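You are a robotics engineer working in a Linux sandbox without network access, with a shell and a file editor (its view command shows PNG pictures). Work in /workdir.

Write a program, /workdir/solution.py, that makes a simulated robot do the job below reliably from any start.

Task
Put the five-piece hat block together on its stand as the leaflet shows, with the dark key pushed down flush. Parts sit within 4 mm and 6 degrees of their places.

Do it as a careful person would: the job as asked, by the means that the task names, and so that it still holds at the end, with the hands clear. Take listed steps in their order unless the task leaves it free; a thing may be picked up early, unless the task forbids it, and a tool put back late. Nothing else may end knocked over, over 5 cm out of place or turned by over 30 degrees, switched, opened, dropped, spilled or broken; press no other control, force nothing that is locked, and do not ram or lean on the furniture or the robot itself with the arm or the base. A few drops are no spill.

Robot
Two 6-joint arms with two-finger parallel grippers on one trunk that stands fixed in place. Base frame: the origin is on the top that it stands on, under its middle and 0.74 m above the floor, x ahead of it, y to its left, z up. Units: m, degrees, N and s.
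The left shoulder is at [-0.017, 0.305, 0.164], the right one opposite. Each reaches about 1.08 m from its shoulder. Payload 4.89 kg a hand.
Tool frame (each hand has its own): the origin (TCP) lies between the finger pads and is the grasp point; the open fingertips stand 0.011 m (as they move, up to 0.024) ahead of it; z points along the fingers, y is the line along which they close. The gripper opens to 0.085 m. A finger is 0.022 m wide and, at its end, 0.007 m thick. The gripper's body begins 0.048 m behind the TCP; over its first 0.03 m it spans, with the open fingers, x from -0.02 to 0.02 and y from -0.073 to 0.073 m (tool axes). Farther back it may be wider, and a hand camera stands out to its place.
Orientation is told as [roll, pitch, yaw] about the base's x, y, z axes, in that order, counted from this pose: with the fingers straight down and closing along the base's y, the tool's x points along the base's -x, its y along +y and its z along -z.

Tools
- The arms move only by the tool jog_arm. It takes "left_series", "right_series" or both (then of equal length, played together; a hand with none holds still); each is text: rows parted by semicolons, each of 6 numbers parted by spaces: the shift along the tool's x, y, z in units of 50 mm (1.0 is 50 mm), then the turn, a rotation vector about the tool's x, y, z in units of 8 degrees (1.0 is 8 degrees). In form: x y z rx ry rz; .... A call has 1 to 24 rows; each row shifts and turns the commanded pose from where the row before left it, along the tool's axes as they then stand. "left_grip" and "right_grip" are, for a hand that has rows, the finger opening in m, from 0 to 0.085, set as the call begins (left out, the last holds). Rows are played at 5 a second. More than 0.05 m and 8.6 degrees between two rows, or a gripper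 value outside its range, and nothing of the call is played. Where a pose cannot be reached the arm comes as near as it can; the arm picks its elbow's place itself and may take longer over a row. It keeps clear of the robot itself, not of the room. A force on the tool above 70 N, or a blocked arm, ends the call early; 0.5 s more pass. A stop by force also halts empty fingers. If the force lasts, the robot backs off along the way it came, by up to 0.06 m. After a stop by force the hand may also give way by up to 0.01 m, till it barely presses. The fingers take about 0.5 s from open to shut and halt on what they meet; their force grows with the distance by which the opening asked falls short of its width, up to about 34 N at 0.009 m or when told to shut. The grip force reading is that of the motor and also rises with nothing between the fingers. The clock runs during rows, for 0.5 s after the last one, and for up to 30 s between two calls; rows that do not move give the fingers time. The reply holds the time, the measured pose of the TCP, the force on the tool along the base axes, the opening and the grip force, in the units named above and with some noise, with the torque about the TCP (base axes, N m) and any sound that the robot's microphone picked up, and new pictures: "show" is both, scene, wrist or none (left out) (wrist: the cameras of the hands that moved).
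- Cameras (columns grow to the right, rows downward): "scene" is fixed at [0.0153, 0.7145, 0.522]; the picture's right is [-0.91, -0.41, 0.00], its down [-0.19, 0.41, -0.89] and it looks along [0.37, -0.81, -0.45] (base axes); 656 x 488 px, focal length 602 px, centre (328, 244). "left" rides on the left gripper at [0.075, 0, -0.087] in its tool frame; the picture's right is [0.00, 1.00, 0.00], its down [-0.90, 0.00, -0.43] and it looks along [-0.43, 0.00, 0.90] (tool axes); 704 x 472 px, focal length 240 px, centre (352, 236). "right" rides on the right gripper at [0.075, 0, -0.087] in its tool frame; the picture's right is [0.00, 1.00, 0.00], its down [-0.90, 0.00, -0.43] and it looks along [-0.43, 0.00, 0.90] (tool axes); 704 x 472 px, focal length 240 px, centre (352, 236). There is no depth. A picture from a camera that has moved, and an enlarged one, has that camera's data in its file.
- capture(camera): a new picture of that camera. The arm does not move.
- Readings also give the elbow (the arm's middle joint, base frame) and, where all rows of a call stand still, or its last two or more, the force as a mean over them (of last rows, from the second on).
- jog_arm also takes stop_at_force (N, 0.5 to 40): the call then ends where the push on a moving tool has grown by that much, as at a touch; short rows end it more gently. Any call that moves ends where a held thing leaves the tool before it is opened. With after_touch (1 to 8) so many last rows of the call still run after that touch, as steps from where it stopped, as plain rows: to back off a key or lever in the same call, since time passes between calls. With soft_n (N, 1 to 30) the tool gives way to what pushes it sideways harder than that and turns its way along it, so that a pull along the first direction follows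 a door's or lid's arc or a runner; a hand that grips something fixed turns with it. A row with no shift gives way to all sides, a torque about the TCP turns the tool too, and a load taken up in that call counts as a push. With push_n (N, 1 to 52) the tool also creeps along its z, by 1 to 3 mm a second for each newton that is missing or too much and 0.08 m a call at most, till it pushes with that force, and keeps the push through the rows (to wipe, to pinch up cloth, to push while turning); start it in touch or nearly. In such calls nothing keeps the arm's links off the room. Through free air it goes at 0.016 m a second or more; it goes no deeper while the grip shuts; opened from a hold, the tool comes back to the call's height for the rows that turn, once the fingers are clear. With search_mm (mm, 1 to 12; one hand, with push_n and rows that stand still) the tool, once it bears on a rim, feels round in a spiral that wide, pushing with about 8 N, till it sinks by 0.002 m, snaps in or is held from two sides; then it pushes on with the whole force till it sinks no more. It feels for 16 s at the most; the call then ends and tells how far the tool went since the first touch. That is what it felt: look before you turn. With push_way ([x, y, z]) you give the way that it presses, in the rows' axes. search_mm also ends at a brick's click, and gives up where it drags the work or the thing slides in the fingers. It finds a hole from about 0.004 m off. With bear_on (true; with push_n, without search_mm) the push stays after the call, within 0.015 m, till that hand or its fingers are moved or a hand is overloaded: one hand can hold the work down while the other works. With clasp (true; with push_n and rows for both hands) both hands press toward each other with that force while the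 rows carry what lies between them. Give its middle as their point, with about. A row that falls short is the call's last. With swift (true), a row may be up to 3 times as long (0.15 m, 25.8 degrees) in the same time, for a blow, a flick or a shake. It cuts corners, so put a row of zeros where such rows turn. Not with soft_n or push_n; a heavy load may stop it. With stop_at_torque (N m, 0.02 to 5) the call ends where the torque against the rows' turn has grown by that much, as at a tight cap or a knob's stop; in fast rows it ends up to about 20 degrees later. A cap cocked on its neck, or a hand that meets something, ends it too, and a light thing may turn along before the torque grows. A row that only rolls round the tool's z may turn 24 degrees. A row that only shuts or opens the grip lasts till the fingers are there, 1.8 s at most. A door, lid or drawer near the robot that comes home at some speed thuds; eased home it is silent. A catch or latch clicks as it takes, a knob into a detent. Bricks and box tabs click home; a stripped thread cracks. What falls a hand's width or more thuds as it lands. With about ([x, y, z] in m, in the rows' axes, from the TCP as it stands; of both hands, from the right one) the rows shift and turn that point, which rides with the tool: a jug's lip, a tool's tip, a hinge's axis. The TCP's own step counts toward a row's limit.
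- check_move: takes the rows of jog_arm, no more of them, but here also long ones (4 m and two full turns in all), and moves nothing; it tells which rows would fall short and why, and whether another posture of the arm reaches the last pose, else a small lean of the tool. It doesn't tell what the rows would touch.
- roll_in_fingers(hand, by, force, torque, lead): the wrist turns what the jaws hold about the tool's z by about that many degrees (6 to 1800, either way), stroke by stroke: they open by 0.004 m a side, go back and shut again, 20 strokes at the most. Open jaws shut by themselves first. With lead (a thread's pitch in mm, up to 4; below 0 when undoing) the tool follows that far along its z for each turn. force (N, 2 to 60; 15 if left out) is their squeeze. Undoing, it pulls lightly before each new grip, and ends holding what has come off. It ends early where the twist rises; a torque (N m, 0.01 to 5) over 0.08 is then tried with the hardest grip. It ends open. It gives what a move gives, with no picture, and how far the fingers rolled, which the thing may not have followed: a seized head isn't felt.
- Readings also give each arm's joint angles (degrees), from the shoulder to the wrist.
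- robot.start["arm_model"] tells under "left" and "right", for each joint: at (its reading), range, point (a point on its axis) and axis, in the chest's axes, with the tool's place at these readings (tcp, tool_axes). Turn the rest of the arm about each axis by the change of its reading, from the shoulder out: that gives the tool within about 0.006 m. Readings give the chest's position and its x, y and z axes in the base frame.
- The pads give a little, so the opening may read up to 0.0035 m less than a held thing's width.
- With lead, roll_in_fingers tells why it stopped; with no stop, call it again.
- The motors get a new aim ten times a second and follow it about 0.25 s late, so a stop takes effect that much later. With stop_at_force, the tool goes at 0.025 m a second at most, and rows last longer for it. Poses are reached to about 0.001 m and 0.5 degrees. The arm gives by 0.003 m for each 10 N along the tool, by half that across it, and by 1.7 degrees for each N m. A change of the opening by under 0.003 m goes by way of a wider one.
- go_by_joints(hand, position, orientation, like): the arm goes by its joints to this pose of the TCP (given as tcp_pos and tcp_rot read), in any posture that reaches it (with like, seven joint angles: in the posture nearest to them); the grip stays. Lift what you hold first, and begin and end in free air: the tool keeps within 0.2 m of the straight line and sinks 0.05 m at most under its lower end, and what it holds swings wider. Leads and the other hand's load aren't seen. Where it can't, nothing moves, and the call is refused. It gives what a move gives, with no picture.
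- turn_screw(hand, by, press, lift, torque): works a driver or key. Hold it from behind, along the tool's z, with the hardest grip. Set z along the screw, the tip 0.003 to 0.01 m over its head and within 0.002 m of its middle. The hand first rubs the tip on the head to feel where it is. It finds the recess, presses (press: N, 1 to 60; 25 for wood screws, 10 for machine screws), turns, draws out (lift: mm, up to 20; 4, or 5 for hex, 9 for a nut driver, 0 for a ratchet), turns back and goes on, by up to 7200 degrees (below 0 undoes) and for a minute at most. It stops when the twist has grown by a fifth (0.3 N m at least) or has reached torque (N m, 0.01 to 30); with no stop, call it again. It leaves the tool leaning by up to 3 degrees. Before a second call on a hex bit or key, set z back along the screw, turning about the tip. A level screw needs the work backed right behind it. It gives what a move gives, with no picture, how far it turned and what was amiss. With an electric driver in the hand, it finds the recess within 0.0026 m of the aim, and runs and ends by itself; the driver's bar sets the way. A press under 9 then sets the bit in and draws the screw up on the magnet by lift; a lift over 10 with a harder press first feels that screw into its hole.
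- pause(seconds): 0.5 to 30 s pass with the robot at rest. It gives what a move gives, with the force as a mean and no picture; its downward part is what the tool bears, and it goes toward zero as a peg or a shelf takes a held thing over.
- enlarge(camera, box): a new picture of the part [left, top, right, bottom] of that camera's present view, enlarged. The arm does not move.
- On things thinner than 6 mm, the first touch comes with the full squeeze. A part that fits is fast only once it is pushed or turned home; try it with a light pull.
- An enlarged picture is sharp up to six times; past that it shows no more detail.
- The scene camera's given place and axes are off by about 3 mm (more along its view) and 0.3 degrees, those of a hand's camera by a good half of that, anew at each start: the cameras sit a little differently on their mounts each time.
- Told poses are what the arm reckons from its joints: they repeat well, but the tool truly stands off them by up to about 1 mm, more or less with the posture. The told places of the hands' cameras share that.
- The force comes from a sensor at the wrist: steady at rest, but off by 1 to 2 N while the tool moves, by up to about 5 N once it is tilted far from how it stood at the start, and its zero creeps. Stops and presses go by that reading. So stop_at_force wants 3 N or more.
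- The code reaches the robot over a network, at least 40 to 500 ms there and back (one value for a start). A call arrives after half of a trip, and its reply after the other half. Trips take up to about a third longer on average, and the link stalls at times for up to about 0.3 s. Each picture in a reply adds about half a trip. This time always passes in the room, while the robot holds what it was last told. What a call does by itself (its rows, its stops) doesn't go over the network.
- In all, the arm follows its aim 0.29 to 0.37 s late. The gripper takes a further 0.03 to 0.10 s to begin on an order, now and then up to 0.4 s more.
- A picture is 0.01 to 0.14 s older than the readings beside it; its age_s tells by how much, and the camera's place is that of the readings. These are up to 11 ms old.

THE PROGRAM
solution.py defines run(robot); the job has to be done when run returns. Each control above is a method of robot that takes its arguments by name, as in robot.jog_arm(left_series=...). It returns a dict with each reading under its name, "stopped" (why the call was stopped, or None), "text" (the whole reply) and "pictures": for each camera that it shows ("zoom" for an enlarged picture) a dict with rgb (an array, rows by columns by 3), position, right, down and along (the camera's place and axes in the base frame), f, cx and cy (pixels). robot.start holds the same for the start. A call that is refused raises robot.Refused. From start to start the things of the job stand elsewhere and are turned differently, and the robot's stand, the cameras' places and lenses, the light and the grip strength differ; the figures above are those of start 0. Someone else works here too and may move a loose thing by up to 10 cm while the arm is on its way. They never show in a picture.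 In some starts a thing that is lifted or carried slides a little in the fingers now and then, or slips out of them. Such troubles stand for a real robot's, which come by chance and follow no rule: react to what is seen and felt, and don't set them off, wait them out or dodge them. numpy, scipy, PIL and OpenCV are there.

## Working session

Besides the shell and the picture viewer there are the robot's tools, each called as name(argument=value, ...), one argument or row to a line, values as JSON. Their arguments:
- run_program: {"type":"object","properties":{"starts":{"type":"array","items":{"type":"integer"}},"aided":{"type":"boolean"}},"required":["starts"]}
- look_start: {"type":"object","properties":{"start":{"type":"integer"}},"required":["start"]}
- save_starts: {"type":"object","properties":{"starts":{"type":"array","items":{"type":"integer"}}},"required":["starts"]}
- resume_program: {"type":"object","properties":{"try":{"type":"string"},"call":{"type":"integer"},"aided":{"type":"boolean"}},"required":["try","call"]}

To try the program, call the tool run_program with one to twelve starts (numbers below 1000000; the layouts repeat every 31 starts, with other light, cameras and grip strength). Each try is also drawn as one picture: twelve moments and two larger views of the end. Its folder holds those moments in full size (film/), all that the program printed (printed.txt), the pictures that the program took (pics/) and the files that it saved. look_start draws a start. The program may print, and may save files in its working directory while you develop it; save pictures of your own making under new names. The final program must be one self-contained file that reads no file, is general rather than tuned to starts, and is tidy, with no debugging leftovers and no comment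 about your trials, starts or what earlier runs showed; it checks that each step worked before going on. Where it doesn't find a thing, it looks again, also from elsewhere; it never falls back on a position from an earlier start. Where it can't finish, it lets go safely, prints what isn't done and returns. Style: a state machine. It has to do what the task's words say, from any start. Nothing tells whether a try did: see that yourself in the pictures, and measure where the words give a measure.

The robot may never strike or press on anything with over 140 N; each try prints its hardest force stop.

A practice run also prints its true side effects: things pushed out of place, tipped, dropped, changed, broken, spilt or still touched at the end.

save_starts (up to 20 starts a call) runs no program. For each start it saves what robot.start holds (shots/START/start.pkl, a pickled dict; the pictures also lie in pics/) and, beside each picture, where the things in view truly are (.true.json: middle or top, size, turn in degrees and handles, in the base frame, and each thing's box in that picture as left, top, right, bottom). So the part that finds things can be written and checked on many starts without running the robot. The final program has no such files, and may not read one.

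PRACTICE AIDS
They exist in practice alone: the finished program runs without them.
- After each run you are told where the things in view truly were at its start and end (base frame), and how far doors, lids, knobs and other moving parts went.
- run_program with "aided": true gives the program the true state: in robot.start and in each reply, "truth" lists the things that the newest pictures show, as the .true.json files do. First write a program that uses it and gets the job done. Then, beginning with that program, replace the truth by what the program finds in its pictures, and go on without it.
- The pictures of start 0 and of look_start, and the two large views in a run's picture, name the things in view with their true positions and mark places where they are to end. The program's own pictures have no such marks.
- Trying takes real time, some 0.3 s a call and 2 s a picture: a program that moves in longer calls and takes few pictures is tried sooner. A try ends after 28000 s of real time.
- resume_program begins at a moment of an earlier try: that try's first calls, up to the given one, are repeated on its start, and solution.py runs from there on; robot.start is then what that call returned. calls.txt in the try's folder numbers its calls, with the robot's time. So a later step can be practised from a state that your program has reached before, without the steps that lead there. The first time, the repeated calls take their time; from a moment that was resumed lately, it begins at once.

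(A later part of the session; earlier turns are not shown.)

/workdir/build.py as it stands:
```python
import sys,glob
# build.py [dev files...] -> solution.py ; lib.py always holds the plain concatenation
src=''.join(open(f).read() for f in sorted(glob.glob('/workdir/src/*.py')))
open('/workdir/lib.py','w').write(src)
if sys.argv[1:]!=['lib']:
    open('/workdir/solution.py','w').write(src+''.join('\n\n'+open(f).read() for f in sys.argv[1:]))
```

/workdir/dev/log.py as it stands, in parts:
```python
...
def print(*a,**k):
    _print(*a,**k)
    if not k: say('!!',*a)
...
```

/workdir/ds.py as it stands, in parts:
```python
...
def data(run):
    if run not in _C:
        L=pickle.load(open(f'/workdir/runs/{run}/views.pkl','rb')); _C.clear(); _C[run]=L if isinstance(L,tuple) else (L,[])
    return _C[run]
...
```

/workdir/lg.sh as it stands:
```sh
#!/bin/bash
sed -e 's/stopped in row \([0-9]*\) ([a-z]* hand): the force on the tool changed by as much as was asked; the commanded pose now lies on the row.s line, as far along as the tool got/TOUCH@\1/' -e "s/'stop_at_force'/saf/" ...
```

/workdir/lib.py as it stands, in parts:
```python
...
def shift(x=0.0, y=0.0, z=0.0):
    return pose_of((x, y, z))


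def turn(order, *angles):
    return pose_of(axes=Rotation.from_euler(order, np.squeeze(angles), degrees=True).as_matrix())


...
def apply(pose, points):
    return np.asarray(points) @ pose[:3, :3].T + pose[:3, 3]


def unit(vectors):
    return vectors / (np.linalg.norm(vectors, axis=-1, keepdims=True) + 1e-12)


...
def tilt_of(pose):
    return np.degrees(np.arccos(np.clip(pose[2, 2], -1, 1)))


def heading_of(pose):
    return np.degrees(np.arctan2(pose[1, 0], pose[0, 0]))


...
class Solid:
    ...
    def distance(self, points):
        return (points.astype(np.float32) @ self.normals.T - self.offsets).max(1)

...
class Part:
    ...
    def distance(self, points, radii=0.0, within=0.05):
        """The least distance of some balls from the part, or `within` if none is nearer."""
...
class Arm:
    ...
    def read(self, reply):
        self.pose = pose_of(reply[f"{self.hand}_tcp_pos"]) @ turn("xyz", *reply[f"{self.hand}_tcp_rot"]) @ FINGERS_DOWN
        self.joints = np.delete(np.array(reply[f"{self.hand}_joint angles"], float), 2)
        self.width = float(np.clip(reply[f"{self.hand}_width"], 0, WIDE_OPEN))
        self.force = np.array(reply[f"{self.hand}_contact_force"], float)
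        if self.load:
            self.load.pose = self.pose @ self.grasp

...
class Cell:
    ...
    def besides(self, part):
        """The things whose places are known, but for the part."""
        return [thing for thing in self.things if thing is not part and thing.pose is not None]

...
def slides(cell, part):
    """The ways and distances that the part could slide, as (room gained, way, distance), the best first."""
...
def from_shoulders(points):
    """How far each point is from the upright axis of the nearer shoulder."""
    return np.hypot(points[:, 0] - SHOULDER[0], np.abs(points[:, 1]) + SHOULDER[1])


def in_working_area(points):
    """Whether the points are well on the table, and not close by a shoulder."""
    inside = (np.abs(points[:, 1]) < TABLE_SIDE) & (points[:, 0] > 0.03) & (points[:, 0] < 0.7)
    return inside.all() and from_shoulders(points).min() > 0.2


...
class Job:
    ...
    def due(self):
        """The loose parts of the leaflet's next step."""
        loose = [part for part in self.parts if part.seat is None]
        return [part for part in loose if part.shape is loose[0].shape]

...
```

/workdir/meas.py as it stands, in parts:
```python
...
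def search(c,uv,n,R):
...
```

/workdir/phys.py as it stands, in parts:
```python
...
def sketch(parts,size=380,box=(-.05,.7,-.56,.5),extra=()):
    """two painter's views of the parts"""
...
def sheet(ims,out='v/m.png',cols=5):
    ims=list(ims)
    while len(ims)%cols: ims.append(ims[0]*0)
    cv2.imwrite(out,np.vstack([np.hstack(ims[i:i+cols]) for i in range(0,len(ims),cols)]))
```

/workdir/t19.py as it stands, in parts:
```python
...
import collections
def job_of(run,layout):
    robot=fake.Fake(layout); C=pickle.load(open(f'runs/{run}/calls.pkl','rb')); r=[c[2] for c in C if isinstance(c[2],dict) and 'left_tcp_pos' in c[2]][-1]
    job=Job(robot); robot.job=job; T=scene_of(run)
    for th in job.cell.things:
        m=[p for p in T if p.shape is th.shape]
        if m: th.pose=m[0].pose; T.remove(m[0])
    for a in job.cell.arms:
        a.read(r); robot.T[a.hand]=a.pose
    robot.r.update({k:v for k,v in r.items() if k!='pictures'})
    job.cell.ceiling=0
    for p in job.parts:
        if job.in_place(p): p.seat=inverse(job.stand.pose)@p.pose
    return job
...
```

View /workdir/v/m.png

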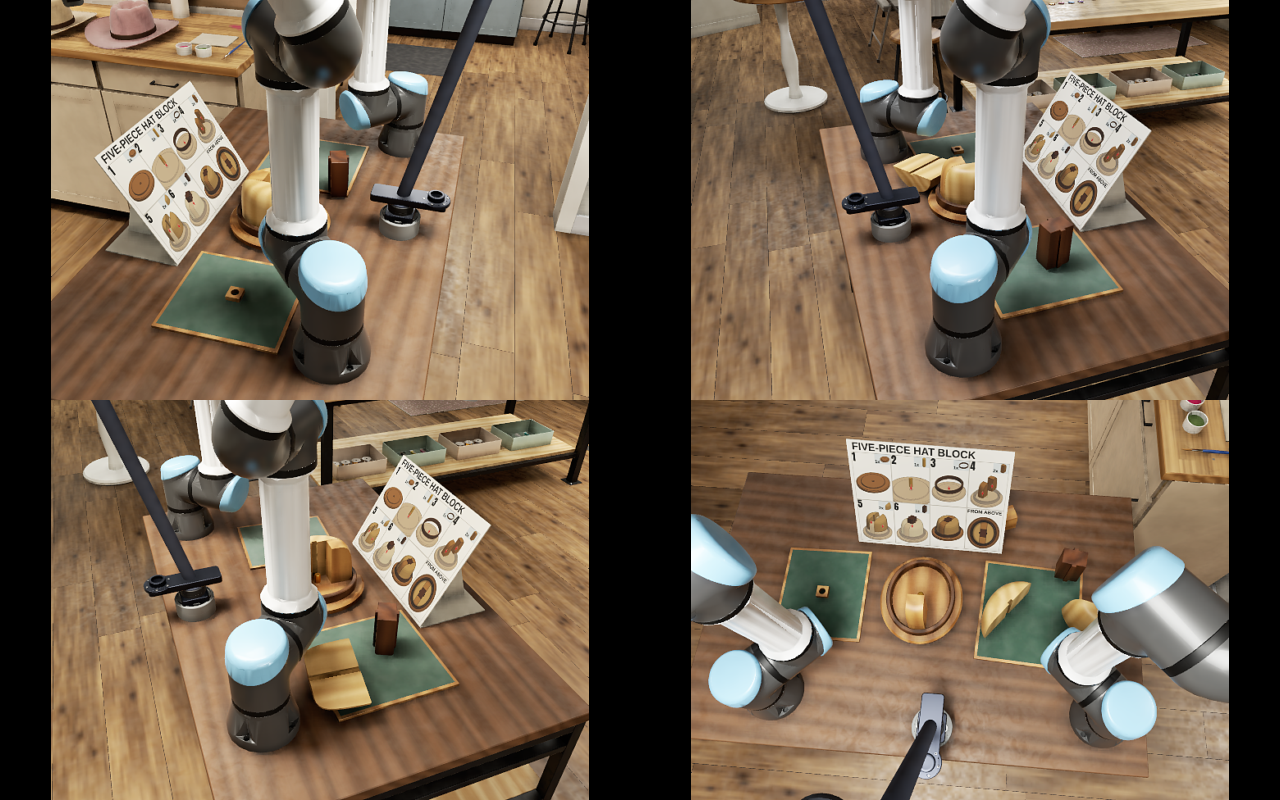

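```bash
cd /workdir && cat t18.py | head -40; cat drops.py; sed -n 1,200p phys.py
```

```text
# rebuild the scene of a run at its last confirm and run the offline state machine
from t2 import *
def scene_of(run,k=None):
    F=data(run)[1]; f=[f for f in F if not f['parts']][-1] if k is None else F[k]
    T=[Part(SHAPES[n],P) for n,P in f['others']]+[Part(SHAPES[n],b) for n,a,b,fr in f['parts']]
    return [p for p in T if p.pose is not None]
if __name__=='__main__':
    import phys
    T=scene_of(sys.argv[1]); 
    for p in T: print(p.shape.name,(p.centre*1000).round(),round(heading_of(p.pose)),round(tilt_of(p.pose)))
    cv2.imwrite('v/m.png',phys.sketch(T,size=900))
    for p in scene(4): print(p.shape.name,(p.centre*1000).round(),round(heading_of(p.pose)),round(tilt_of(p.pose)))
"""samples where parts land when they leave the fingers on their way; saves the scenes"""
from t2 import *
from phys import *
import lib
def record(n):
    T=scene(n); robot=fake.Fake(n); job=Job(robot); cell=job.cell; robot.job=job
    for th in cell.things:
        m=[p for p in T if p.shape is th.shape]
        if m: th.pose=m[0].pose; T.remove(m[0])
    if any(p.pose is None for p in job.parts) or job.leaflet.pose is None or any(lies_flat(p) for p in job.parts): return []
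    for arm in cell.arms: job.rise(arm,0.33)
    paths=[]; play=Arm.play
    def spy(arm,poses,grip=None,**o):
        if arm.load and not o and grip is None and gap(arm.pose,poses[-1])[0]>.005:
            if not paths or paths[-1][3] is not job.transfer: paths.append((cell.things.index(arm.load),[(t.pose,t.seat) for t in cell.things],[],job.transfer))
            paths[-1][2].extend(p@arm.grasp for p in poses)
        return play(arm,poses,grip,**o)
    Arm.play=spy; lib.print=lambda *a:0
    try: job.run()
    finally: Arm.play=play
    return [p[:3] for p in paths]
ORDER=[t.shape for t in Job(fake.Fake(0)).cell.things]
def world(state):
    W=World(ORDER,[shift(3+i*.5,3,-.73) if p is None or (ORDER[i] is PEG and s is not None) else p for i,(p,s) in enumerate(state)])
    W.peg(state[-1][1] is not None); return W
if __name__=='__main__':
    rng=np.random.default_rng(int(sys.argv[1])); out=[]
    for n in map(int,sys.argv[2:]):
        for i,state,path in record(n):
            W=world(state); q0=W.d.qpos.copy()
            for rep in range(6 if ORDER[i] is LONG else 4):
                k=rng.integers(2,len(path)); W.d.qpos[:]=q0; W.d.qvel[:]=0
                W.set(i,path[k],np.r_[(path[k]-path[k-1])[:3,3]/.2,rng.normal(size=3)*.7]); W.settle()
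                new=[(p if p is None or (ORDER[j] is PEG and s is not None) else W.get(j),s) for j,(p,s) in enumerate(state)]
                out.append((n,i,new,state))
        print(n,len(out),flush=True)
    pickle.dump(out,open('v/drops%s.pkl'%sys.argv[1],'wb'))
"""my own rough physics model of the table (from measured geometry), for trying recoveries offline"""
import os
os.environ['OMP_NUM_THREADS']='1'; os.environ['OPENBLAS_NUM_THREADS']='1'
import mujoco,numpy as np
from lib import *
def hulls(shape):
    if shape is COLLAR:
        r=np.array([oval(95+d,81+d,z,24) for d,z in ((0,0),(12,0),(12,22),(10,24),(2,24),(0,22))])*MM
        return [r[:,np.arange(k,k+2)%24].reshape(-1,3) for k in range(24)]
    if shape is STAND:
        r=np.array([oval(94+d,80+d,z,24) for d,z in ((34,0),(34,18),(29,24),(0,24),(0,28),(-2,30))])*MM
        return [r[:3].reshape(-1,3),r[3:].reshape(-1,3)]
    if shape in BOARDS:
        a,b=shape.corners[:,:2].max(0)/MM
        return [np.vstack([oblong(a,b,0),oblong(a,b,8)])*MM]+([np.vstack([oblong(15,15,8),oblong(15,15,20)])*MM] if shape is COLLAR_BOARD else [])
    if shape is LEAFLET: return [np.vstack([shape.corners,oblong(97,210,0)*MM])]
    if shape is KEY:
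        return [np.vstack([oblong(28.5,18.5,0),oblong(31.5,21.5,8),oblong(31.5,21.5,110)])*MM,np.vstack([oblong(6,24,0),oblong(6,27,8),oblong(6,27,110)])*MM]
    return [shape.corners]
class World:
    def __init__(s,shapes,poses,mu=0.36):
        s.shapes=shapes; assets=[]; bodies=[]
        for i,sh in enumerate(shapes):
            g=''
            if sh is PEG: g='<geom type="cylinder" size=".008 .024" pos="0 0 .024" density="8400" condim="6" friction="%f .005 .0002"/>'%mu
            else:
                for k,h in enumerate(hulls(sh)):
                    assets.append('<mesh name="m%d_%d" vertex="%s"/>'%(i,k,' '.join('%.5f'%v for v in h.ravel())))
                    g+='<geom type="mesh" mesh="m%d_%d" density="%d"/>'%(i,k,60 if sh is LEAFLET else 550)
            if sh is STAND: g+='<geom name="peg" type="cylinder" size=".008 .012" pos="0 0 .042" contype="0" conaffinity="2" density="1"/>'
            bodies.append('<body name="b%d"><freejoint/>%s</body>'%(i,g))
        fing=''.join('<geom name="f%d" pos="0 .05 .01" type="box" size=".011 .0035 .019" rgba=".1 .1 .1 1" contype="4" conaffinity="0"/><geom name="g%d" pos="0 .06 -.03" type="box" size=".011 .012 .012" rgba=".1 .1 .1 1" contype="4" conaffinity="0"/>'%(k,k) for k in (0,1))
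        xml=f'''<mujoco><option timestep="0.002" cone="elliptic" impratio="5"><flag multiccd="enable"/></option>
        <default><geom friction="{mu} .005 .0001" solref=".006 1" conaffinity="5"/></default><asset>{''.join(assets)}</asset><worldbody>
        <geom type="box" size=".6 .55 .02" pos=".25 0 -.02"/><geom type="plane" size="3 3 .1" pos="0 0 -.74"/>
        <geom type="cylinder" size=".075 .1" pos=".06 -.42 .1"/><geom type="cylinder" size=".075 .1" pos=".06 .42 .1"/><geom type="cylinder" size=".045 .04" pos="0 0 .04"/>
        {''.join(bodies)}
        <body name="hand" gravcomp="1" pos="0 0 2"><freejoint/><inertial pos="0 0 0" mass="1" diaginertia=".01 .01 .01"/>{fing}</body></worldbody></mujoco>'''
        s.m=mujoco.MjModel.from_xml_string(xml); s.d=mujoco.MjData(s.m); [s.m.dof_damping.__setitem__(slice(6*i+3,6*i+6),.003) for i,sh in enumerate(shapes) if sh is LONG]; s.n=len(shapes); s.aim=shift(z=2); s.force=np.zeros(3)
        for i,p in enumerate(poses): s.set(i,p)
        s.set(s.n,s.aim); s.fingers(.085)
    def set(s,i,T,v=(0,0,0,0,0,0)):
        s.d.qpos[7*i:7*i+7]=np.r_[T[:3,3],Rotation.from_matrix(T[:3,:3]).as_quat(scalar_first=True)]; s.d.qvel[6*i:6*i+6]=v
    def get(s,i):
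        q=s.d.qpos[7*i:7*i+7]; return pose_of(q[:3],Rotation.from_quat(q[3:],scalar_first=True).as_matrix())
    def fingers(s,w):
        for k,y in enumerate((1,-1)):
            s.m.geom('f%d'%k).pos=(0,y*(w/2+.0035),fingertip(w)-.019); s.m.geom('g%d'%k).pos=(0,y*(w/2+.015),fingertip(w)-.052)
        s.m.body_bvhadr[-1]=-1
    def peg(s,on): s.m.geom('peg').conaffinity=5 if on else 2
    def step(s,t,hand=False):
        i=s.n
        for _ in range(int(t/.002)):
            if hand:
                e=twist_between(s.get(i),s.aim); v=s.d.qvel[6*i:6*i+6]; R=s.get(i)[:3,:3]
                s.force=-10000*e[:3]
                s.d.xfrc_applied[-1]=np.r_[10000*e[:3]-150*v[:3],100*e[3:]-1.5*R@v[3:]]
            else: s.d.xfrc_applied[-1]=0
            mujoco.mj_step(s.m,s.d)
    def settle(s,most=4):
        for k in range(int(most/.2)):
            s.step(.2)
            v=np.abs(s.d.qvel[:6*s.n].reshape(-1,6)); v=v[np.abs(s.d.qpos[0:7*s.n:7])<1.5]
            if k>1 and v[:,:3].max()<.003 and v[:,3:].max()<.06: break
def sketch(parts,size=380,box=(-.05,.7,-.56,.5),extra=()):
    """two painter's views of the parts"""
    col={PEG:(40,200,230),COLLAR:(40,60,110),SHORT:(90,170,220),LONG:(120,200,240),KEY:(50,50,90),STAND:(80,140,200),LEAFLET:(230,230,230)}
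    out=[]
    for V in (turn('z',90)[:3,:3],(turn('x',-60)@turn('z',90))[:3,:3]):
        faces=[]; c=np.array([(box[0]+box[1])/2,(box[2]+box[3])/2,0]); k=size/(box[3]-box[2])
        for p in parts:
            if p.pose is None: continue
            for h in hulls(p.shape):
                X=(apply(p.pose,h)-c)@V.T; H=ConvexHull(X)
                for t,e in zip(H.simplices,H.equations):
                    if e[2]>0: faces.append((X[t,2].mean()-(9 if p.shape in BOARDS else 5-X[:,2].max() if p.shape is STAND else 0),X[t,:2],np.array(col.get(p.shape,(80,130,70)))*(.65+.35*(e[:3]@(.4,.3,.86)))))
        im=np.full((int(size*(.72 if not out else .5)),size,3),170,np.uint8)
        for _,t,cc in sorted(faces,key=lambda f:f[0]): cv2.fillConvexPoly(im,np.int32((t*(k,-k)+(size/2,im.shape[0]*(.5 if not out else .6)))*8),cc.tolist(),cv2.LINE_8,3)
        out.append(im)
    return np.vstack(out)
def sheet(ims,out='v/m.png',cols=5):
    ims=list(ims)
    while len(ims)%cols: ims.append(ims[0]*0)
    cv2.imwrite(out,np.vstack([np.hstack(ims[i:i+cols]) for i in range(0,len(ims),cols)]))
```

```bash
cd /workdir && for s in 171 173 172; do echo "=== $s"; ./lg.sh 035_start$s | grep -n -E "^!!|search|== (tip|shove)" | tail -22; done; ls *.pkl
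```

```text
=== 171
13: search collar 13 (292.0 397.1 8.8|0.0 -0.5 99.2) [292. 397. 21.] m0.42 3.1s
47:!! DROP peg [252. 65. 88.] lowest 64 call 71
50:!! Setback: injected drop
53:!! The peg is not where it was.
59: search peg 4 (251.3 63.3 28.7|-0.9 0.4 51.4) [251. 64. 53.] m0.43 0.7s
118:!! DROP collar [320. 219. 86.] lowest 72 call 184
121:!! Setback: injected drop
124:!! The collar is not where it was.
130: search collar 4 (340.3 219.8 2.4|2.9 2.9 15.4) [341. 219. 14.] m0.16 1.3s
131: search collar 3 (320.3 216.2 19.9|-2.6 4.4 35.9) [321. 217. 32.] m0.42 1.2s
193:!! Setback: the short piece slipped out
198:!! The short piece is not where it was.
204: search short piece 4 (65.7 -211.9 1.0|0.5 -0.0 131.6) [ 24. -164. 56.] m0.63 1.0s
313:!! DROP long piece [265. 111. 240.] lowest 184 call 482
316:!! Setback: injected drop
319:!! The long piece is not where it was.
325: search long piece 4 (91.3 177.5 80.4|-85.6 -10.1 -65.9) [148. 194. 35.] m0.66 1.6s
371:!! There is no way to take the long piece.
379:!! There is no way to take the long piece.
387:!! There is no way to take the long piece.
395:!! There is no way to take the long piece.
397:!! Not done, still to be put in place: long piece, key.
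=== 173
206:!! Setback: injected drop
209:!! The short piece is not where it was.
214:!! The long piece is not where it was.
216: search long piece 4 (321.5 -29.6 34.6|-0.2 -2.7 177.7) [322. -81. 89.] m0.18 1.4s
217: search long piece 3 (322.2 -234.5 17.9|-12.3 -1.6 0.7) [ 320. -173. 61.] m0.27 1.0s
218: search short piece 4 (257.7 -192.3 22.3|-89.4 0.1 121.5) [ 178. -167. 23.] m0.64 1.3s
219: search long piece 8 (320.2 -234.5 20.2|-12.9 -0.2 -0.6) [ 321. -173. 62.] m0.29 2.9s
220: search long piece 3 (318.3 -246.0 26.6|-19.4 -0.2 -0.5) [ 319. -180. 62.] m0.54 1.2s
326:!! DROP long piece [ 363. -346. 207.] lowest 152 call 490
329:!! Setback: injected drop
332:!! The long piece is not where it was.
338: search long piece 4 (279.2 -408.3 90.1|-92.7 -5.6 81.8) [ 228. -396. 37.] m0.70 1.3s
356:!! DROP long piece [ 323. -175. 190.] lowest 129 call 547
359:!! Setback: injected drop
362:!! The long piece is not where it was.
368: search long piece 4 (325.1 -231.6 13.6|-7.7 -2.2 0.5) [ 323. -174. 61.] m0.25 1.2s
369: search long piece 3 (321.1 -238.7 19.9|-14.1 -0.3 -1.1) [ 322. -176. 61.] m0.57 1.0s
415:!! There is no way to take the long piece.
422:!! There is no way to take the long piece.
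429:!! There is no way to take the long piece.
436:!! There is no way to take the long piece.
438:!! Not done, still to be put in place: long piece, key.
=== 172
326:!! Setback: not found: short piece
333: search short piece 4 None 0.8s
334: search short piece 8 None 2.0s
335: search short piece 12 None 3.5s
336: search short piece 16 None 4.6s
337: search short piece 20 None 5.7s
338:!! Setback: not found: short piece
345: search short piece 4 (333.0 39.7 33.5|-18.7 1.8 5.9) [395. 64. 84.] m0.12 1.0s
346: search short piece 8 (336.8 54.4 28.8|-17.5 1.7 8.5) [398. 80. 79.] m0.11 2.2s
347: search short piece 12 (-33.0 -168.0 39.1|-86.9 7.0 45.6) [-28. -85. 34.] m0.10 3.9s
348: search short piece 16 None 4.8s
349: search short piece 20 (25.2 -602.5 -26.0|-154.9 -85.3 20.4) [ 68. -562. 33.] m0.13 5.4s
350: search short piece 3 None 0.8s
351:!! Setback: not found: short piece
358: search short piece 4 None 0.9s
359: search short piece 8 (337.2 115.0 17.3|-2.5 -19.0 -178.1) [296. 111. 90.] m0.17 2.0s
360: search short piece 3 (338.1 65.7 31.3|0.1 0.3 179.8) [275. 66. 86.] m0.49 0.9s
383:!! There is no way to take the short piece.
411:!! There is no way to take the short piece.
439:!! There is no way to take the short piece.
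467:!! There is no way to take the short piece.
469:!! Not done, still to be put in place: short piece, long piece, long piece, key.ls: cannot access '*.pkl': No such file or directory
```

```bash
cd /workdir && python3 build.py lib && cat > t30.py <<'E'
from t19 import *
import phys
ims=[]
for s in map(int,sys.argv[1:]):
    job=job_of('035_start%d'%s,s%31); cell=job.cell
    F=data('035_start%d'%s)[1]
    for p in job.parts: print(p.shape.name,(p.centre*1000).round(),round(heading_of(p.pose)),round(tilt_of(p.pose)),p.seat is not None,'low %.0f'%(p.lowest*1000))
    ims.append(phys.sketch(cell.things,size=600))
    for part in job.due:
        S=slides(cell,part); print(' slides',len(S),[(round(g,3),w[:2].round(1),round(d,3)) for g,w,d in S[:5]])
phys.sheet(ims,cols=2)
E
python3 t30.py 177 171 173 172
```

```text
Traceback (most recent call last):
  File "/workdir/t30.py", line 5, in <module>
    job=job_of('035_start%d'%s,s%31); cell=job.cell
  File "/workdir/t19.py", line 14, in job_of
    if job.in_place(p): p.seat=inverse(job.stand.pose)@p.pose
       ~~~~~~~~~~~~^^^
  File "/workdir/lib.py", line 1775, in in_place
    distance, angle = self.misfit(part)
                      ~~~~~~~~~~~^^^^^^
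  File "/workdir/lib.py", line 1769, in misfit
    poses = [part.pose @ twin for twin in part.shape.twins]
             ~~~~~~~~~~^~~~~~
ValueError: matmul: Input operand 0 does not have enough dimensions (has 0, gufunc core with signature (n?,k),(k,m?)->(n?,m?) requires 1)
```

View /workdir/v/m.png

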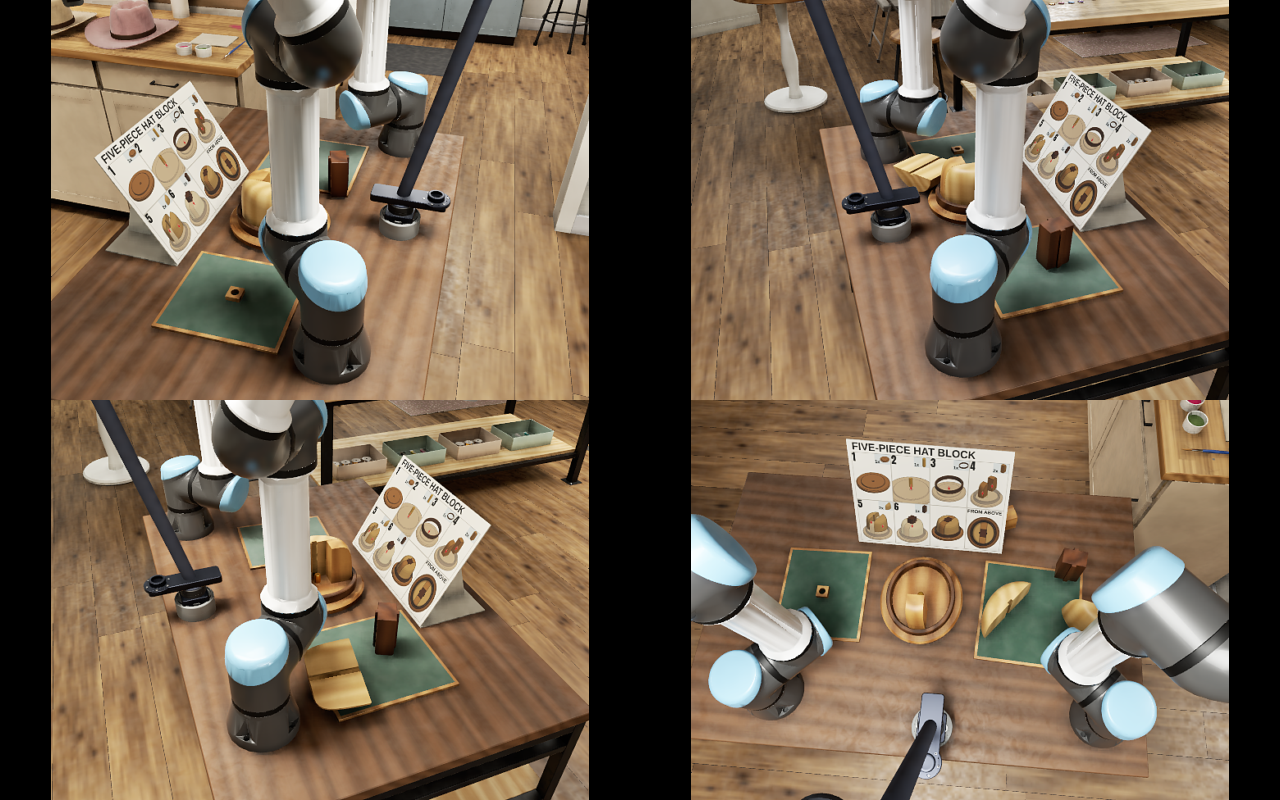

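```bash
cd /workdir && sed -i 's/def job_of(run,layout):/def job_of(run,layout,k=None):/; s/T=scene_of(run)$/T=scene_of(run,k)/' t19.py && sed -i "s/job_of('035_start%d'%s,s%31)/job_of('035_start%d'%s,s%31,-1)/" t30.py && python3 t30.py 177 171 173 172
```

```text
peg [291.  70.  30.] 58 0 True low 6
collar [291.  70.  36.] -1 0 True low 23
short piece [228.  73.  85.] 177 0 True low 30
short piece [354.  66.  85.] -3 0 True low 30
long piece [294. 121.  85.] -3 0 True low 30
long piece [343. -50.  57.] -171 52 False low 0
key [ 186. -108.   63.] 109 1 False low 7
 slides 1 [(np.float64(-0.0), array([-1. , -0.1]), np.float64(0.03))]
peg [243.  62.  30.] 179 0 True low 6
collar [244.  61.  36.] 0 0 True low 24
short piece [181.  63.  85.] 178 0 True low 30
short piece [307.  61.  85.] -1 0 True low 30
long piece [242.  11.  85.] 179 0 True low 30
long piece [147. 194.  35.] -66 86 False low 1
key [ 333. -242.   62.] 11 0 False low 7
 slides 0 []
peg [324. -33.  30.] -3 0 True low 6
collar [323. -33.  36.] -3 0 True low 24
short piece [386. -35.  85.] -2 0 True low 30
short piece [260. -31.  85.] 178 0 True low 30
long piece [325.  18.  85.] -2 0 True low 30
long piece [ 227. -396.   35.] 82 93 False low 7
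key [ 388. -310.   63.] 63 0 False low 8
 slides 0 []
peg [338.  65.  30.] 2 0 True low 6
collar [339.  66.  36.] 0 0 True low 23
short piece [275.  65.  85.] 180 0 True low 30
short piece [275.  66.  85.] 180 0 False low 30
long piece [ 330. -147.   64.] -40 1 False low 9
long piece [ 288. -403.   62.] 74 4 False low 1
key [ 450. -334.   63.] 82 1 False low 8
 slides 0 []
```

View /workdir/v/m.png

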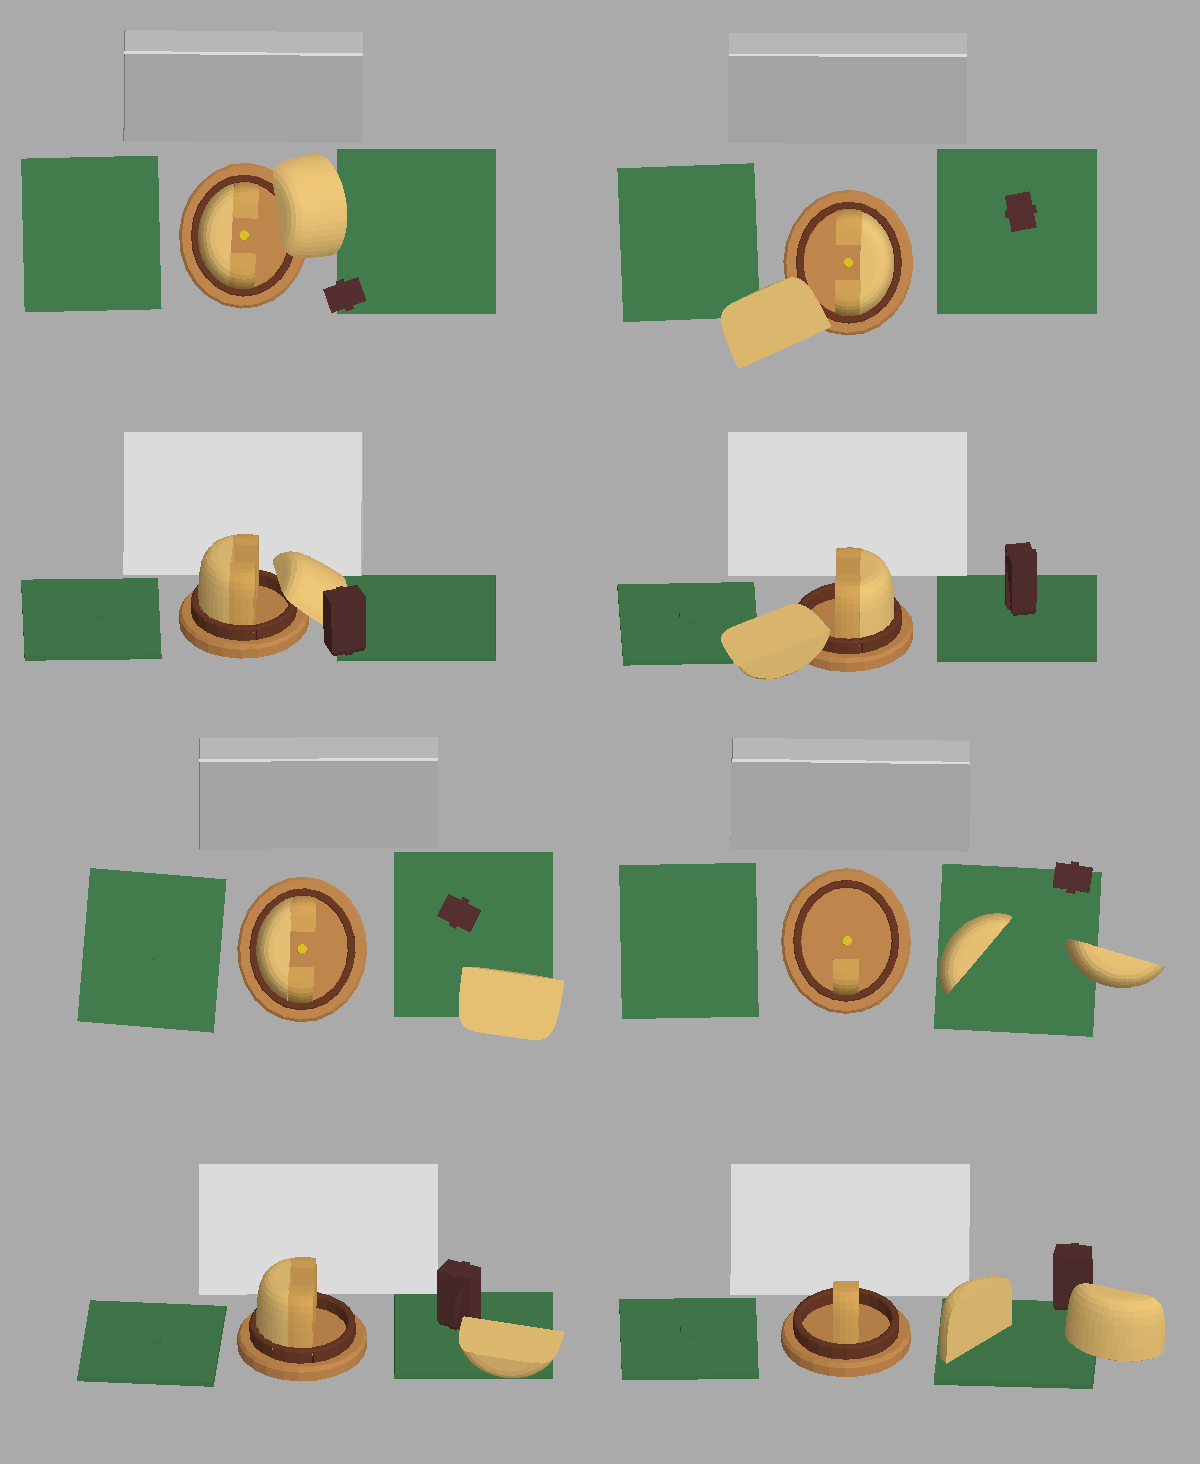

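```bash
cd /workdir && cat > t31.py <<'E'
from t19 import *
for s in (171,173,177):
    job=job_of('035_start%d'%s,s%31,-1); cell=job.cell; part=job.due[0]
    skin, others = apply(shift(z=0.004) @ part.pose, part.shape.skin), cell.besides(part)
    limits = [min(0.001, thing.distance(skin) - 0.002) for thing in others]
    print(s,[(o.shape.name[:6],round(o.distance(skin)*1000)) for o in others], skin.min(0).round(3), skin.max(0).round(3), from_shoulders(skin).min())
    axis = unit(part.pose[:3, 2 if 45 < tilt_of(part.pose) < 135 else 0] * (1, 1, 0))
    for heading in range(0,360,30):
        way=apply(turn('z',heading),axis); out=''
        for d in np.arange(.015,.2,.015):
            m=skin+way*d
            hit=[t.shape.name for t,l in zip(others,limits) if t.distance(m)<l]
            if hit: out+=' '+hit[0]; break
            out+='+' if in_working_area(m) else '-'
        print('  ',heading,way[:2].round(2),out)
E
python3 t31.py; sed -n 1,148p src/c_arm.py
```

```text
171 [('leafle', 50), ('stand', 6), ('long p', 50), ('piece ', 50), ('collar', 5), ('collar', 4), ('short ', 19), ('short ', 50), ('key', 50), ('peg', 50)] [0.058 0.095 0.005] [0.216 0.284 0.083] 0.15250870305093522
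   0 [0.91 0.42] -- collar board
   30 [0.57 0.82] -- collar board
   60 [0.09 1.  ] -------------
   90 [-0.42  0.91] -------------
   120 [-0.82  0.57] -------------
   150 [-1.    0.09] -------------
   180 [-0.91 -0.42] -------------
   210 [-0.57 -0.82]  collar
   240 [-0.09 -1.  ]  collar
   270 [ 0.42 -0.91]  stand
   300 [ 0.82 -0.57]  stand
   330 [ 1.   -0.09]  stand
173 [('leafle', 50), ('stand', 50), ('long p', 50), ('piece ', 3), ('collar', 50), ('collar', 50), ('short ', 50), ('short ', 50), ('key', 50), ('peg', 50)] [ 0.164 -0.494  0.011] [ 0.292 -0.311  0.079] 0.10579412723050492
   0 [-0.99  0.15] -------------
   30 [-0.93 -0.37] -------------
   60 [-0.62 -0.78] -------------
   90 [-0.15 -0.99] -------------
   120 [ 0.37 -0.93] -------------
   150 [ 0.78 -0.62] -------------
   180 [ 0.99 -0.15] ---- key
   210 [0.93 0.37] ---- key
   240 [0.62 0.78] -------- key
   270 [0.15 0.99] ------------+
   300 [-0.37  0.93] -------------
   330 [-0.78  0.62] -------------
177 [('leafle', 23), ('stand', 11), ('long p', 50), ('piece ', 3), ('collar', 50), ('collar', 6), ('short ', 50), ('short ', 27), ('key', 48), ('peg', 50)] [ 0.253 -0.112  0.004] [0.435 0.017 0.102] 0.383991876898903
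   0 [-0.15  0.99]  collar
   30 [-0.62  0.78]  collar
   60 [-0.93  0.37]  collar
   90 [-0.99 -0.15] ++ piece board
   120 [-0.78 -0.62]  piece board
   150 [-0.37 -0.93]  piece board
   180 [ 0.15 -0.99]  piece board
   210 [ 0.62 -0.78]  piece board
   240 [ 0.93 -0.37]  piece board
   270 [0.99 0.15] + leaflet
   300 [0.78 0.62] + collar
   330 [0.37 0.93]  collar

# ---------------------------------------------------------------------------------------------
# The arms: kinematics, and their bodies as balls (rows of x, y, z, radius)
# ---------------------------------------------------------------------------------------------

UPPER_ARM, FOREARM, WRIST_SIDE, WRIST_LINK, TOOL_LENGTH = 0.425, 0.392, 0.134, 0.100, 0.2424
SHOULDER = np.array([0.06, -0.42, 0.164])       # of the right arm; the left is its mirror image
JOINT_LOW = np.array([-165, -90, 12, -60, 22, -174])
JOINT_HIGH = np.array([165, 107, 158.5, 265, 158, 174])
TRUNK_BALLS = 15                                # so many of an arm's first balls are its base and shoulder
WIDE_OPEN = 0.085
HAND_PICTURE = np.array([704, 472])
CAMERA = pose_of((0.075, 0, -0.087), np.array([(0, 1, 0), (-0.9026, 0, -0.4305), (-0.4305, 0, 0.9026)]).T)


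def ball_row(start, end, radius, count):
    return np.c_[np.linspace(start, end, count), np.full(count, radius)]


MAST = np.vstack([ball_row((0, 0, 0.02), (0, 0, 0.06), 0.047, 2),
                  ball_row((-0.1, -0.014, 0.102), (0.06, -0.014, 0.102), 0.017, 11),
                  ball_row((-0.1, 0.014, 0.102), (0.06, 0.014, 0.102), 0.017, 11),
                  ball_row((0, 0, 0.11), (-0.18, 0, 0.8), 0.022, 27), [(-0.14, 0, 0.93, 0.11)]])


def fingertip(width):
    """How far the fingertips stand ahead of the TCP at this opening."""
    return np.sqrt(0.057 ** 2 - (width / 2 - 0.006) ** 2) - 0.0326


def hand_balls(width):
    """The gripper in the tool frame. The last two balls are its camera."""
    y, z, rows = width / 2 / MM, fingertip(width) / MM, []
    rows.append(ball_row((-7, y + 3.5, z - 4), (7, y + 3.5, z - 4), 4, 3))
    for x in (-1, 1):
        rows.append(ball_row((4.5 * x, y + 6.8, z - 12), (4.5 * x, y + 6.8, z - 39), 6.8, 4))
        rows.append(ball_row((6 * x, y + 9, z - 47), (6 * x, y + 25, z - 51), 8.5, 2))
        rows.append(ball_row((5 * x, y + 27, z - 60), (5 * x, 57 + y / 5, -66 - 0.55 * y), 8.5, 4))
        rows.append(ball_row((11 * x, y + 2, z - 56), (11 * x, 13, -82), 8, 4))
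        rows.append(np.array([(5 * x, 10, -62, 14), (0, 24, -82, 21), (16 * x, 16, -110, 17)]))
    half = np.vstack(rows)
    body = [(0, 0, -128, 40), (0, 0, -155, 42), (-41, 0, -94, 18), (-41, 0, -112, 18)]
    camera = [(55, 0, -113, 10), (81, 0, -99, 25)]
    return np.vstack([half, half * (1, -1, 1, 1), body, camera]) * MM


class Kinematics:
    """One arm, elbow up. Joint angles come as rows of six."""

    def __init__(self, hand):
        self.mirror = np.array([1.0, -1.0 if hand == "left" else 1.0, 1.0])
        self.flip = np.outer(np.r_[self.mirror, 1], np.r_[self.mirror, 1])

    @staticmethod
    def links(joints):
        q = np.radians(np.atleast_2d(joints)).T[..., None]
        out = np.cos(q[0]) * (1, 0, 0) + np.sin(q[0]) * (0, 1, 0)
        side = np.cross(UP, out)
        elbow = SHOULDER + UPPER_ARM * (np.sin(q[1]) * out + np.cos(q[1]) * UP)
        wrist = elbow + FOREARM * (np.sin(q[1] + q[2]) * out + np.cos(q[1] + q[2]) * UP)
        dip = q[1] + q[2] - q[3]
        link = np.cos(dip) * out - np.sin(dip) * UP
        z = np.cos(q[4]) * side - np.sin(q[4]) * (np.sin(dip) * out + np.cos(dip) * UP)
        x = -np.cos(q[5]) * link - np.sin(q[5]) * np.cross(z, link)
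        return out, side, elbow, wrist, link, x, z

    def tool(self, joints):
        _, side, _, wrist, link, x, z = self.links(joints)
        poses = np.tile(np.eye(4), (len(z), 1, 1))
        place = wrist + WRIST_SIDE * side + WRIST_LINK * link + TOOL_LENGTH * z
        poses[:, :3] = np.stack([x, np.cross(z, x), z, place], 2)
        return poses * self.flip

    def joints(self, poses):
        """Joint angles for tool poses; NaN where the arm cannot get there."""
        poses = np.reshape(poses, (-1, 4, 4)) * self.flip
        x, z = poses[:, :3, 0], poses[:, :3, 2]
        centre = poses[:, :3, 3] - TOOL_LENGTH * z - SHOULDER
        with np.errstate(invalid="ignore"):
            q0 = np.arctan2(centre[:, 1], centre[:, 0]) - np.arcsin(WRIST_SIDE / np.hypot(centre[:, 0], centre[:, 1]))
            out = np.stack([np.cos(q0), np.sin(q0), 0 * q0], 1)
            dip = np.arctan2(-dot(z, out), -z[:, 2])
            link = np.cos(dip)[:, None] * out - np.sin(dip)[:, None] * UP
            far, high = dot(centre - WRIST_LINK * link, out), centre[:, 2] - WRIST_LINK * link[:, 2]
            q2 = np.arccos((far ** 2 + high ** 2 - UPPER_ARM ** 2 - FOREARM ** 2) / (2 * UPPER_ARM * FOREARM))
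            q1 = np.arctan2(far, high) - np.arctan2(FOREARM * np.sin(q2), UPPER_ARM + FOREARM * np.cos(q2))
            q4 = np.arccos(dot(z, np.cross(UP, out)))
            q5 = np.arctan2(-dot(np.cross(z, link), x), -dot(link, x))
        return np.degrees(np.stack([q0, q1, q2, q1 + q2 - dip, q4, q5], 1))

    def allows(self, joints):
        """Which rows the arm can take up.

        Besides the joints' ranges: the wrist stays ahead of where the first joint could flip, and
        the hand bends far back only with its narrow side toward the forearm.
        """
        out, _, _, wrist, link, _, _ = self.links(joints)
        ahead = dot(wrist + WRIST_LINK * link - SHOULDER, out) > 0.07
        cramped = (joints[:, 4] > 145) & (np.abs(joints[:, 5] % 180 - 57) < 45)
        return ((joints > JOINT_LOW) & (joints < JOINT_HIGH)).all(-1) & ahead & ~cramped

    def body(self, joints, bulky=False):
        """Balls of the arm for each row of joints: (base and shoulder, upper arm, forearm and wrist).

        bulky: as far out as the arm bumps into things, which is farther than it looks.
        """
        _, side, elbow, wrist, link, _, z = self.links(joints)
        shoulder = SHOULDER + 0 * side
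        centre = wrist + WRIST_SIDE * side + WRIST_LINK * link
        more = 0.018 * bulky

        def row(start, end, radius, count):
            places = np.linspace(start, end, count, axis=1) * self.mirror
            return np.concatenate([places, np.full((*places.shape[:2], 1), radius)], 2)

        root = [row(shoulder - 0.15 * UP, shoulder - 0.15 * UP, 0.077, 1),
                row(shoulder - 0.09 * UP, shoulder + 0.02 * UP, 0.063 + more, 4),
                row(shoulder + 0.04 * side, shoulder + 0.155 * side, 0.061 + more / 2, 7)]
        upper = [row(shoulder + 0.138 * side, elbow + 0.138 * side, 0.088 if bulky else 0.056, 12),
                 row(elbow, elbow + 0.16 * side, 0.062 + more, 4)]
        outer = [row(0.85 * elbow + 0.15 * wrist, wrist, 0.046 + more, 9),
                 row(wrist - 0.02 * side, wrist + WRIST_SIDE * side, 0.046 + more, 5),
                 row(centre - 0.13 * link, centre, 0.046 + more, 4),
                 row(centre - 0.03 * z, centre + 0.065 * z, 0.045 + more, 4)]
        return tuple(np.concatenate(rows, 1) for rows in (root, upper, outer))


def carried_balls(poses, balls):
    """Balls given in the tool frame, at each of the tool's poses."""
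    poses = np.reshape(poses, (-1, 4, 4))
    places = balls[:, :3] @ poses[:, :3, :3].transpose(0, 2, 1) + poses[:, None, :3, 3]
    return np.concatenate([places, np.broadcast_to(balls[:, 3:], (*places.shape[:2], 1))], 2)


def lowest_of(balls):
    return (balls[..., 2] - balls[..., 3]).min()


def ball_gap(some, others, within=0.05):
    """The least distance between two sets of balls, or `within` if none is nearer."""
    for _ in range(2):
        low, high = (others[:, :3] - others[:, 3:]).min(0) - within, (others[:, :3] + others[:, 3:]).max(0) + within
        near = some[((some[:, :3] + some[:, 3:] > low) & (some[:, :3] - some[:, 3:] < high)).all(1)]
        if not len(near):
            return within
        some, others = others, near
    return min(within, (cdist(some[:, :3], others[:, :3]) - some[:, 3:] - others[:, 3]).min())
```

```bash
cd /workdir && cat > t32.py <<'E'
import glob,re
n=0
for d in sorted(glob.glob('runs/0[123]*/log.txt')):
    L=open(d).read().split('\n'); 
    if not any('== finish' in l for l in L): continue
    n+=1
    for i,l in enumerate(L):
        if 'Setback' in l and ('slipped' in l or 'left the' in l or 'leave' in l or 'did not come up' in l):
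            st=[x.split()[1] for x in L[:i] if x.startswith('==')][-1]
            pl=[x for x in L[:i] if x.startswith('    play')][-1]
            tcp=re.search(r'tcp (\[[^]]*\])',pl).group(1)
            part=[x for x in L[i:i+12] if 'is not where' in x]
            nm=part[0].split()[2] if part else '?'
            se=[x for x in L[i:i+60] if x.startswith('  search '+nm)]
            se=[x for x in se if 'None' not in x and float(re.search(r' m(\d\.\d+)',x).group(1))>.33][:1]
            print(d.split('/')[1],st,nm,tcp,l[11:60],'->',se[0][9:].split('(')[1][:75] if se else None)
print(n)
E
python3 t32.py
```

```text
018_start0 carry collar [297.7 146.8  89.7]  the left arm was stopped on its way: stopped in  -> 300.0 233.7 9.3|0.4 -0.0 0.1) [300. 234.  21.] m0.47 1.2s
018_start0 carry collar [300.7 146.   44.6]  the collar slipped out -> 298.9 236.1 9.6|0.1 -0.3 1.3) [299. 236.  22.] m0.48 1.1s
018_start0 carry long [ 207.9 -467.3   98.5]  the long piece slipped out -> 278.6 -442.3 9.9|0.1 -0.0 122.2) [ 236. -469.   65.] m0.60 1.0s
021_start32 carry peg [363.9  73.4 119.2]  the left arm was stopped on its way: stopped in  -> 394.6 97.5 4.0|-0.3 85.7 40.4) [413. 113.   6.] m0.39 0.4s
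021_start32 carry long [276.2 -24.6 159.2]  the right arm was stopped on its way: stopped in -> 374.2 -68.3 -12.4|65.3 -3.1 -164.6) [370. -40.  57.] m0.53 1.2s
021_start37 carry collar [370.8 334.9  89.3]  the left arm was stopped on its way: stopped in  -> 286.2 370.6 9.2|0.5 -0.4 4.0) [286. 371.  21.] m0.43 1.0s
021_start42 carry collar [350.5 247.   43.3]  the collar slipped out -> 356.1 334.0 10.0|0.6 -0.0 -1.5) [356. 334.  22.] m0.47 1.1s
022_start64 carry peg [361.4 218.7  60.7]  the peg slipped out -> 363.6 219.3 8.3|0.6 -0.6 -38.7) [363. 219.  32.] m0.41 0.6s
022_start81 take key [ 221.  -155.1  144.7]  the key did not come up -> 220.6 -156.5 3.2|-0.0 0.1 -7.0) [ 221. -156.   58.] m0.52 1.0s
022_start82 carry key [ 332.  -222.4  264.5]  the right arm was stopped on its way: stopped in -> 332.6 -214.5 6.0|0.1 0.1 76.3) [ 333. -214.   61.] m0.52 1.2s
022_start82 take key [ 334.7 -213.7  147. ]  the key did not come up -> 334.1 -214.6 6.3|-0.0 -0.1 76.4) [ 334. -215.   61.] m0.51 1.3s
022_start82 take key [ 334.6 -215.1  147.4]  the key did not come up -> 332.2 -218.1 5.6|0.2 -0.1 76.3) [ 332. -218.   61.] m0.51 1.4s
024_start104 take short [ 194.1 -211.9  148.8]  the short piece did not come up -> 164.8 -162.7 8.5|-0.2 -0.6 -59.1) [ 197. -216.   64.] m0.52 1.0s
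024_start104 take key [ 138.1 -117.3  141.8]  the key did not come up -> 143.0 -116.7 -3.1|-0.1 0.4 118.5) [ 143. -116.   52.] m0.46 1.1s
024_start106 take peg [274.1 276.1 104.7]  the peg did not come up -> 273.7 278.4 9.7|-1.8 -0.8 17.8) [273. 279.  34.] m0.40 0.6s
024_start120 carry short [504.4 -92.1 235.6]  the right arm was stopped on its way: stopped in -> 483.6 -178.3 24.8|89.8 -0.9 -0.2) [ 546. -233.   26.] m0.64 1.0s
024_start121 carry peg [346.  260.4 117.4]  the left arm was stopped on its way: stopped in  -> 261.7 285.1 17.8|92.6 80.1 159.2) [271. 307.  18.] m0.55 0.5s
024_start121 carry long [ 370.  -153.5   91. ]  the long piece slipped out -> 367.3 -194.2 8.0|-0.0 0.2 -3.7) [ 371. -143.   63.] m0.56 1.4s
024_start94 carry short [ 199.9 -319.4  203.4]  the right arm was stopped on its way: stopped in -> 153.0 -370.1 9.9|0.1 0.5 45.0) [ 198. -325.   64.] m0.56 1.2s
033_start141 carry short [ 577.7 -126.5  424. ]  the right arm was stopped on its way: stopped in -> 583.4 -148.4 -0.7|0.1 -0.1 -57.3) [ 617. -201.   54.] m0.52 1.0s
033_start142 carry short [ 472.3 -302.8  208. ]  the right arm was stopped on its way: stopped in -> 446.6 -320.4 9.8|0.0 -0.0 -67.7) [ 471. -379.   65.] m0.49 1.4s
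033_start153 carry peg [323.9 103.   48.9]  the peg slipped out -> 326.0 102.4 5.8|-8.1 50.9 -104.6) [325.  84.  21.] m0.51 0.5s
033_start153 carry long [ 367.6 -218.    92.2]  the long piece slipped out -> 368.2 -255.0 11.7|0.0 -0.1 0.8) [ 367. -204.   67.] m0.52 1.1s
034_start160 carry collar [420.2 238.7  99.5]  the left arm was stopped on its way: stopped in  -> 324.4 304.0 7.6|-0.4 0.0 109.7) [324. 304.  20.] m0.47 1.4s
034_start160 carry long [ 366.  -104.1  159. ]  the right arm was stopped on its way: stopped in -> 392.2 -129.9 8.1|0.2 -0.2 177.1) [ 390. -181.   63.] m0.58 1.4s
034_start160 carry key [ 331.2 -171.4  254.7]  the right arm was stopped on its way: stopped in -> 301.3 -238.0 5.7|0.0 0.2 151.0) [ 301. -238.   61.] m0.52 1.1s
034_start162 carry long [ 383.1 -140.8  245.2]  the right arm was stopped on its way: stopped in -> 385.7 -186.8 10.2|0.2 -0.0 0.3) [ 385. -136.   65.] m0.50 1.3s
034_start164 carry long [ 380.1 -141.7   91. ]  the long piece slipped out -> 378.6 -188.9 9.6|0.3 -0.1 -0.3) [ 379. -138.   65.] m0.55 1.3s
034_start166 take collar [400.6 261.6  83.6]  the collar did not come up -> 350.7 337.6 8.2|-0.3 -0.3 0.2) [351. 338.  20.] m0.41 1.3s
034_start166 carry collar [423.5 119.8 101.5]  the left arm was stopped on its way: stopped in  -> 375.5 266.9 13.6|5.7 -0.5 -0.9) [375. 266.  26.] m0.34 1.5s
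034_start166 carry short [ 463.9 -217.6  233.9]  the right arm was stopped on its way: stopped in -> 438.4 -303.8 8.9|-0.0 0.1 67.1) [ 463. -246.   64.] m0.59 1.2s
034_start168 carry long [ 301.1 -252.6  233.7]  the right arm was stopped on its way: stopped in -> 260.9 -248.8 -13.2|88.9 -0.2 -97.4) [ 207. -242.   39.] m0.47 1.2s
034_start168 take key [  71.4 -110.7   82.5]  the key did not come up -> 137.1 -165.1 25.0|89.7 -0.1 -129.8) [  95. -130.   25.] m0.52 1.3s
035_start171 carry short [  24.6 -163.5   95.2]  the short piece slipped out -> 65.7 -211.9 1.0|0.5 -0.0 131.6) [  24. -164.   56.] m0.63 1.0s
035_start173 carry collar [343.8  11.1 106. ]  the left arm was stopped on its way: stopped in  -> 341.1 174.9 9.1|-0.5 0.3 172.7) [341. 175.  21.] m0.46 1.2s
035_start174 carry key [ 348.  -187.   150.5]  the left arm was stopped on its way: stopped in  -> 274.7 -150.1 38.4|14.6 89.6 174.0) [ 223. -131.   39.] m0.55 1.0s
035_start183 carry short [ 200.1 -240.7  175. ]  the right arm was stopped on its way: stopped in -> 138.7 -272.0 28.0|-92.6 -1.6 48.9) [ 139. -188.   27.] m0.63 1.2s
035_start183 carry short [ 227.7 -206.3  153.9]  the right arm was stopped on its way: stopped in -> 19.5 -257.9 24.4|-90.3 1.2 -2.0) [  84. -205.   23.] m0.65 1.3s
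035_start183 take short [ 575.6 -362.8  138.7]  the short piece did not come up -> 622.9 -313.2 0.1|-0.0 -0.1 -143.0) [ 573. -351.   55.] m0.61 1.0s
035_start183 carry key [ 434.9 -297.8  239.8]  the right arm was stopped on its way: stopped in -> 435.5 -269.9 34.2|89.9 -0.8 176.9) [ 438. -215.   34.] m0.62 1.2s
035_start185 carry short [134.9 -36.5  95.1]  the short piece slipped out -> 181.2 -90.8 2.0|-0.0 0.0 125.5) [145. -40.  57.] m0.58 1.2s
76
```

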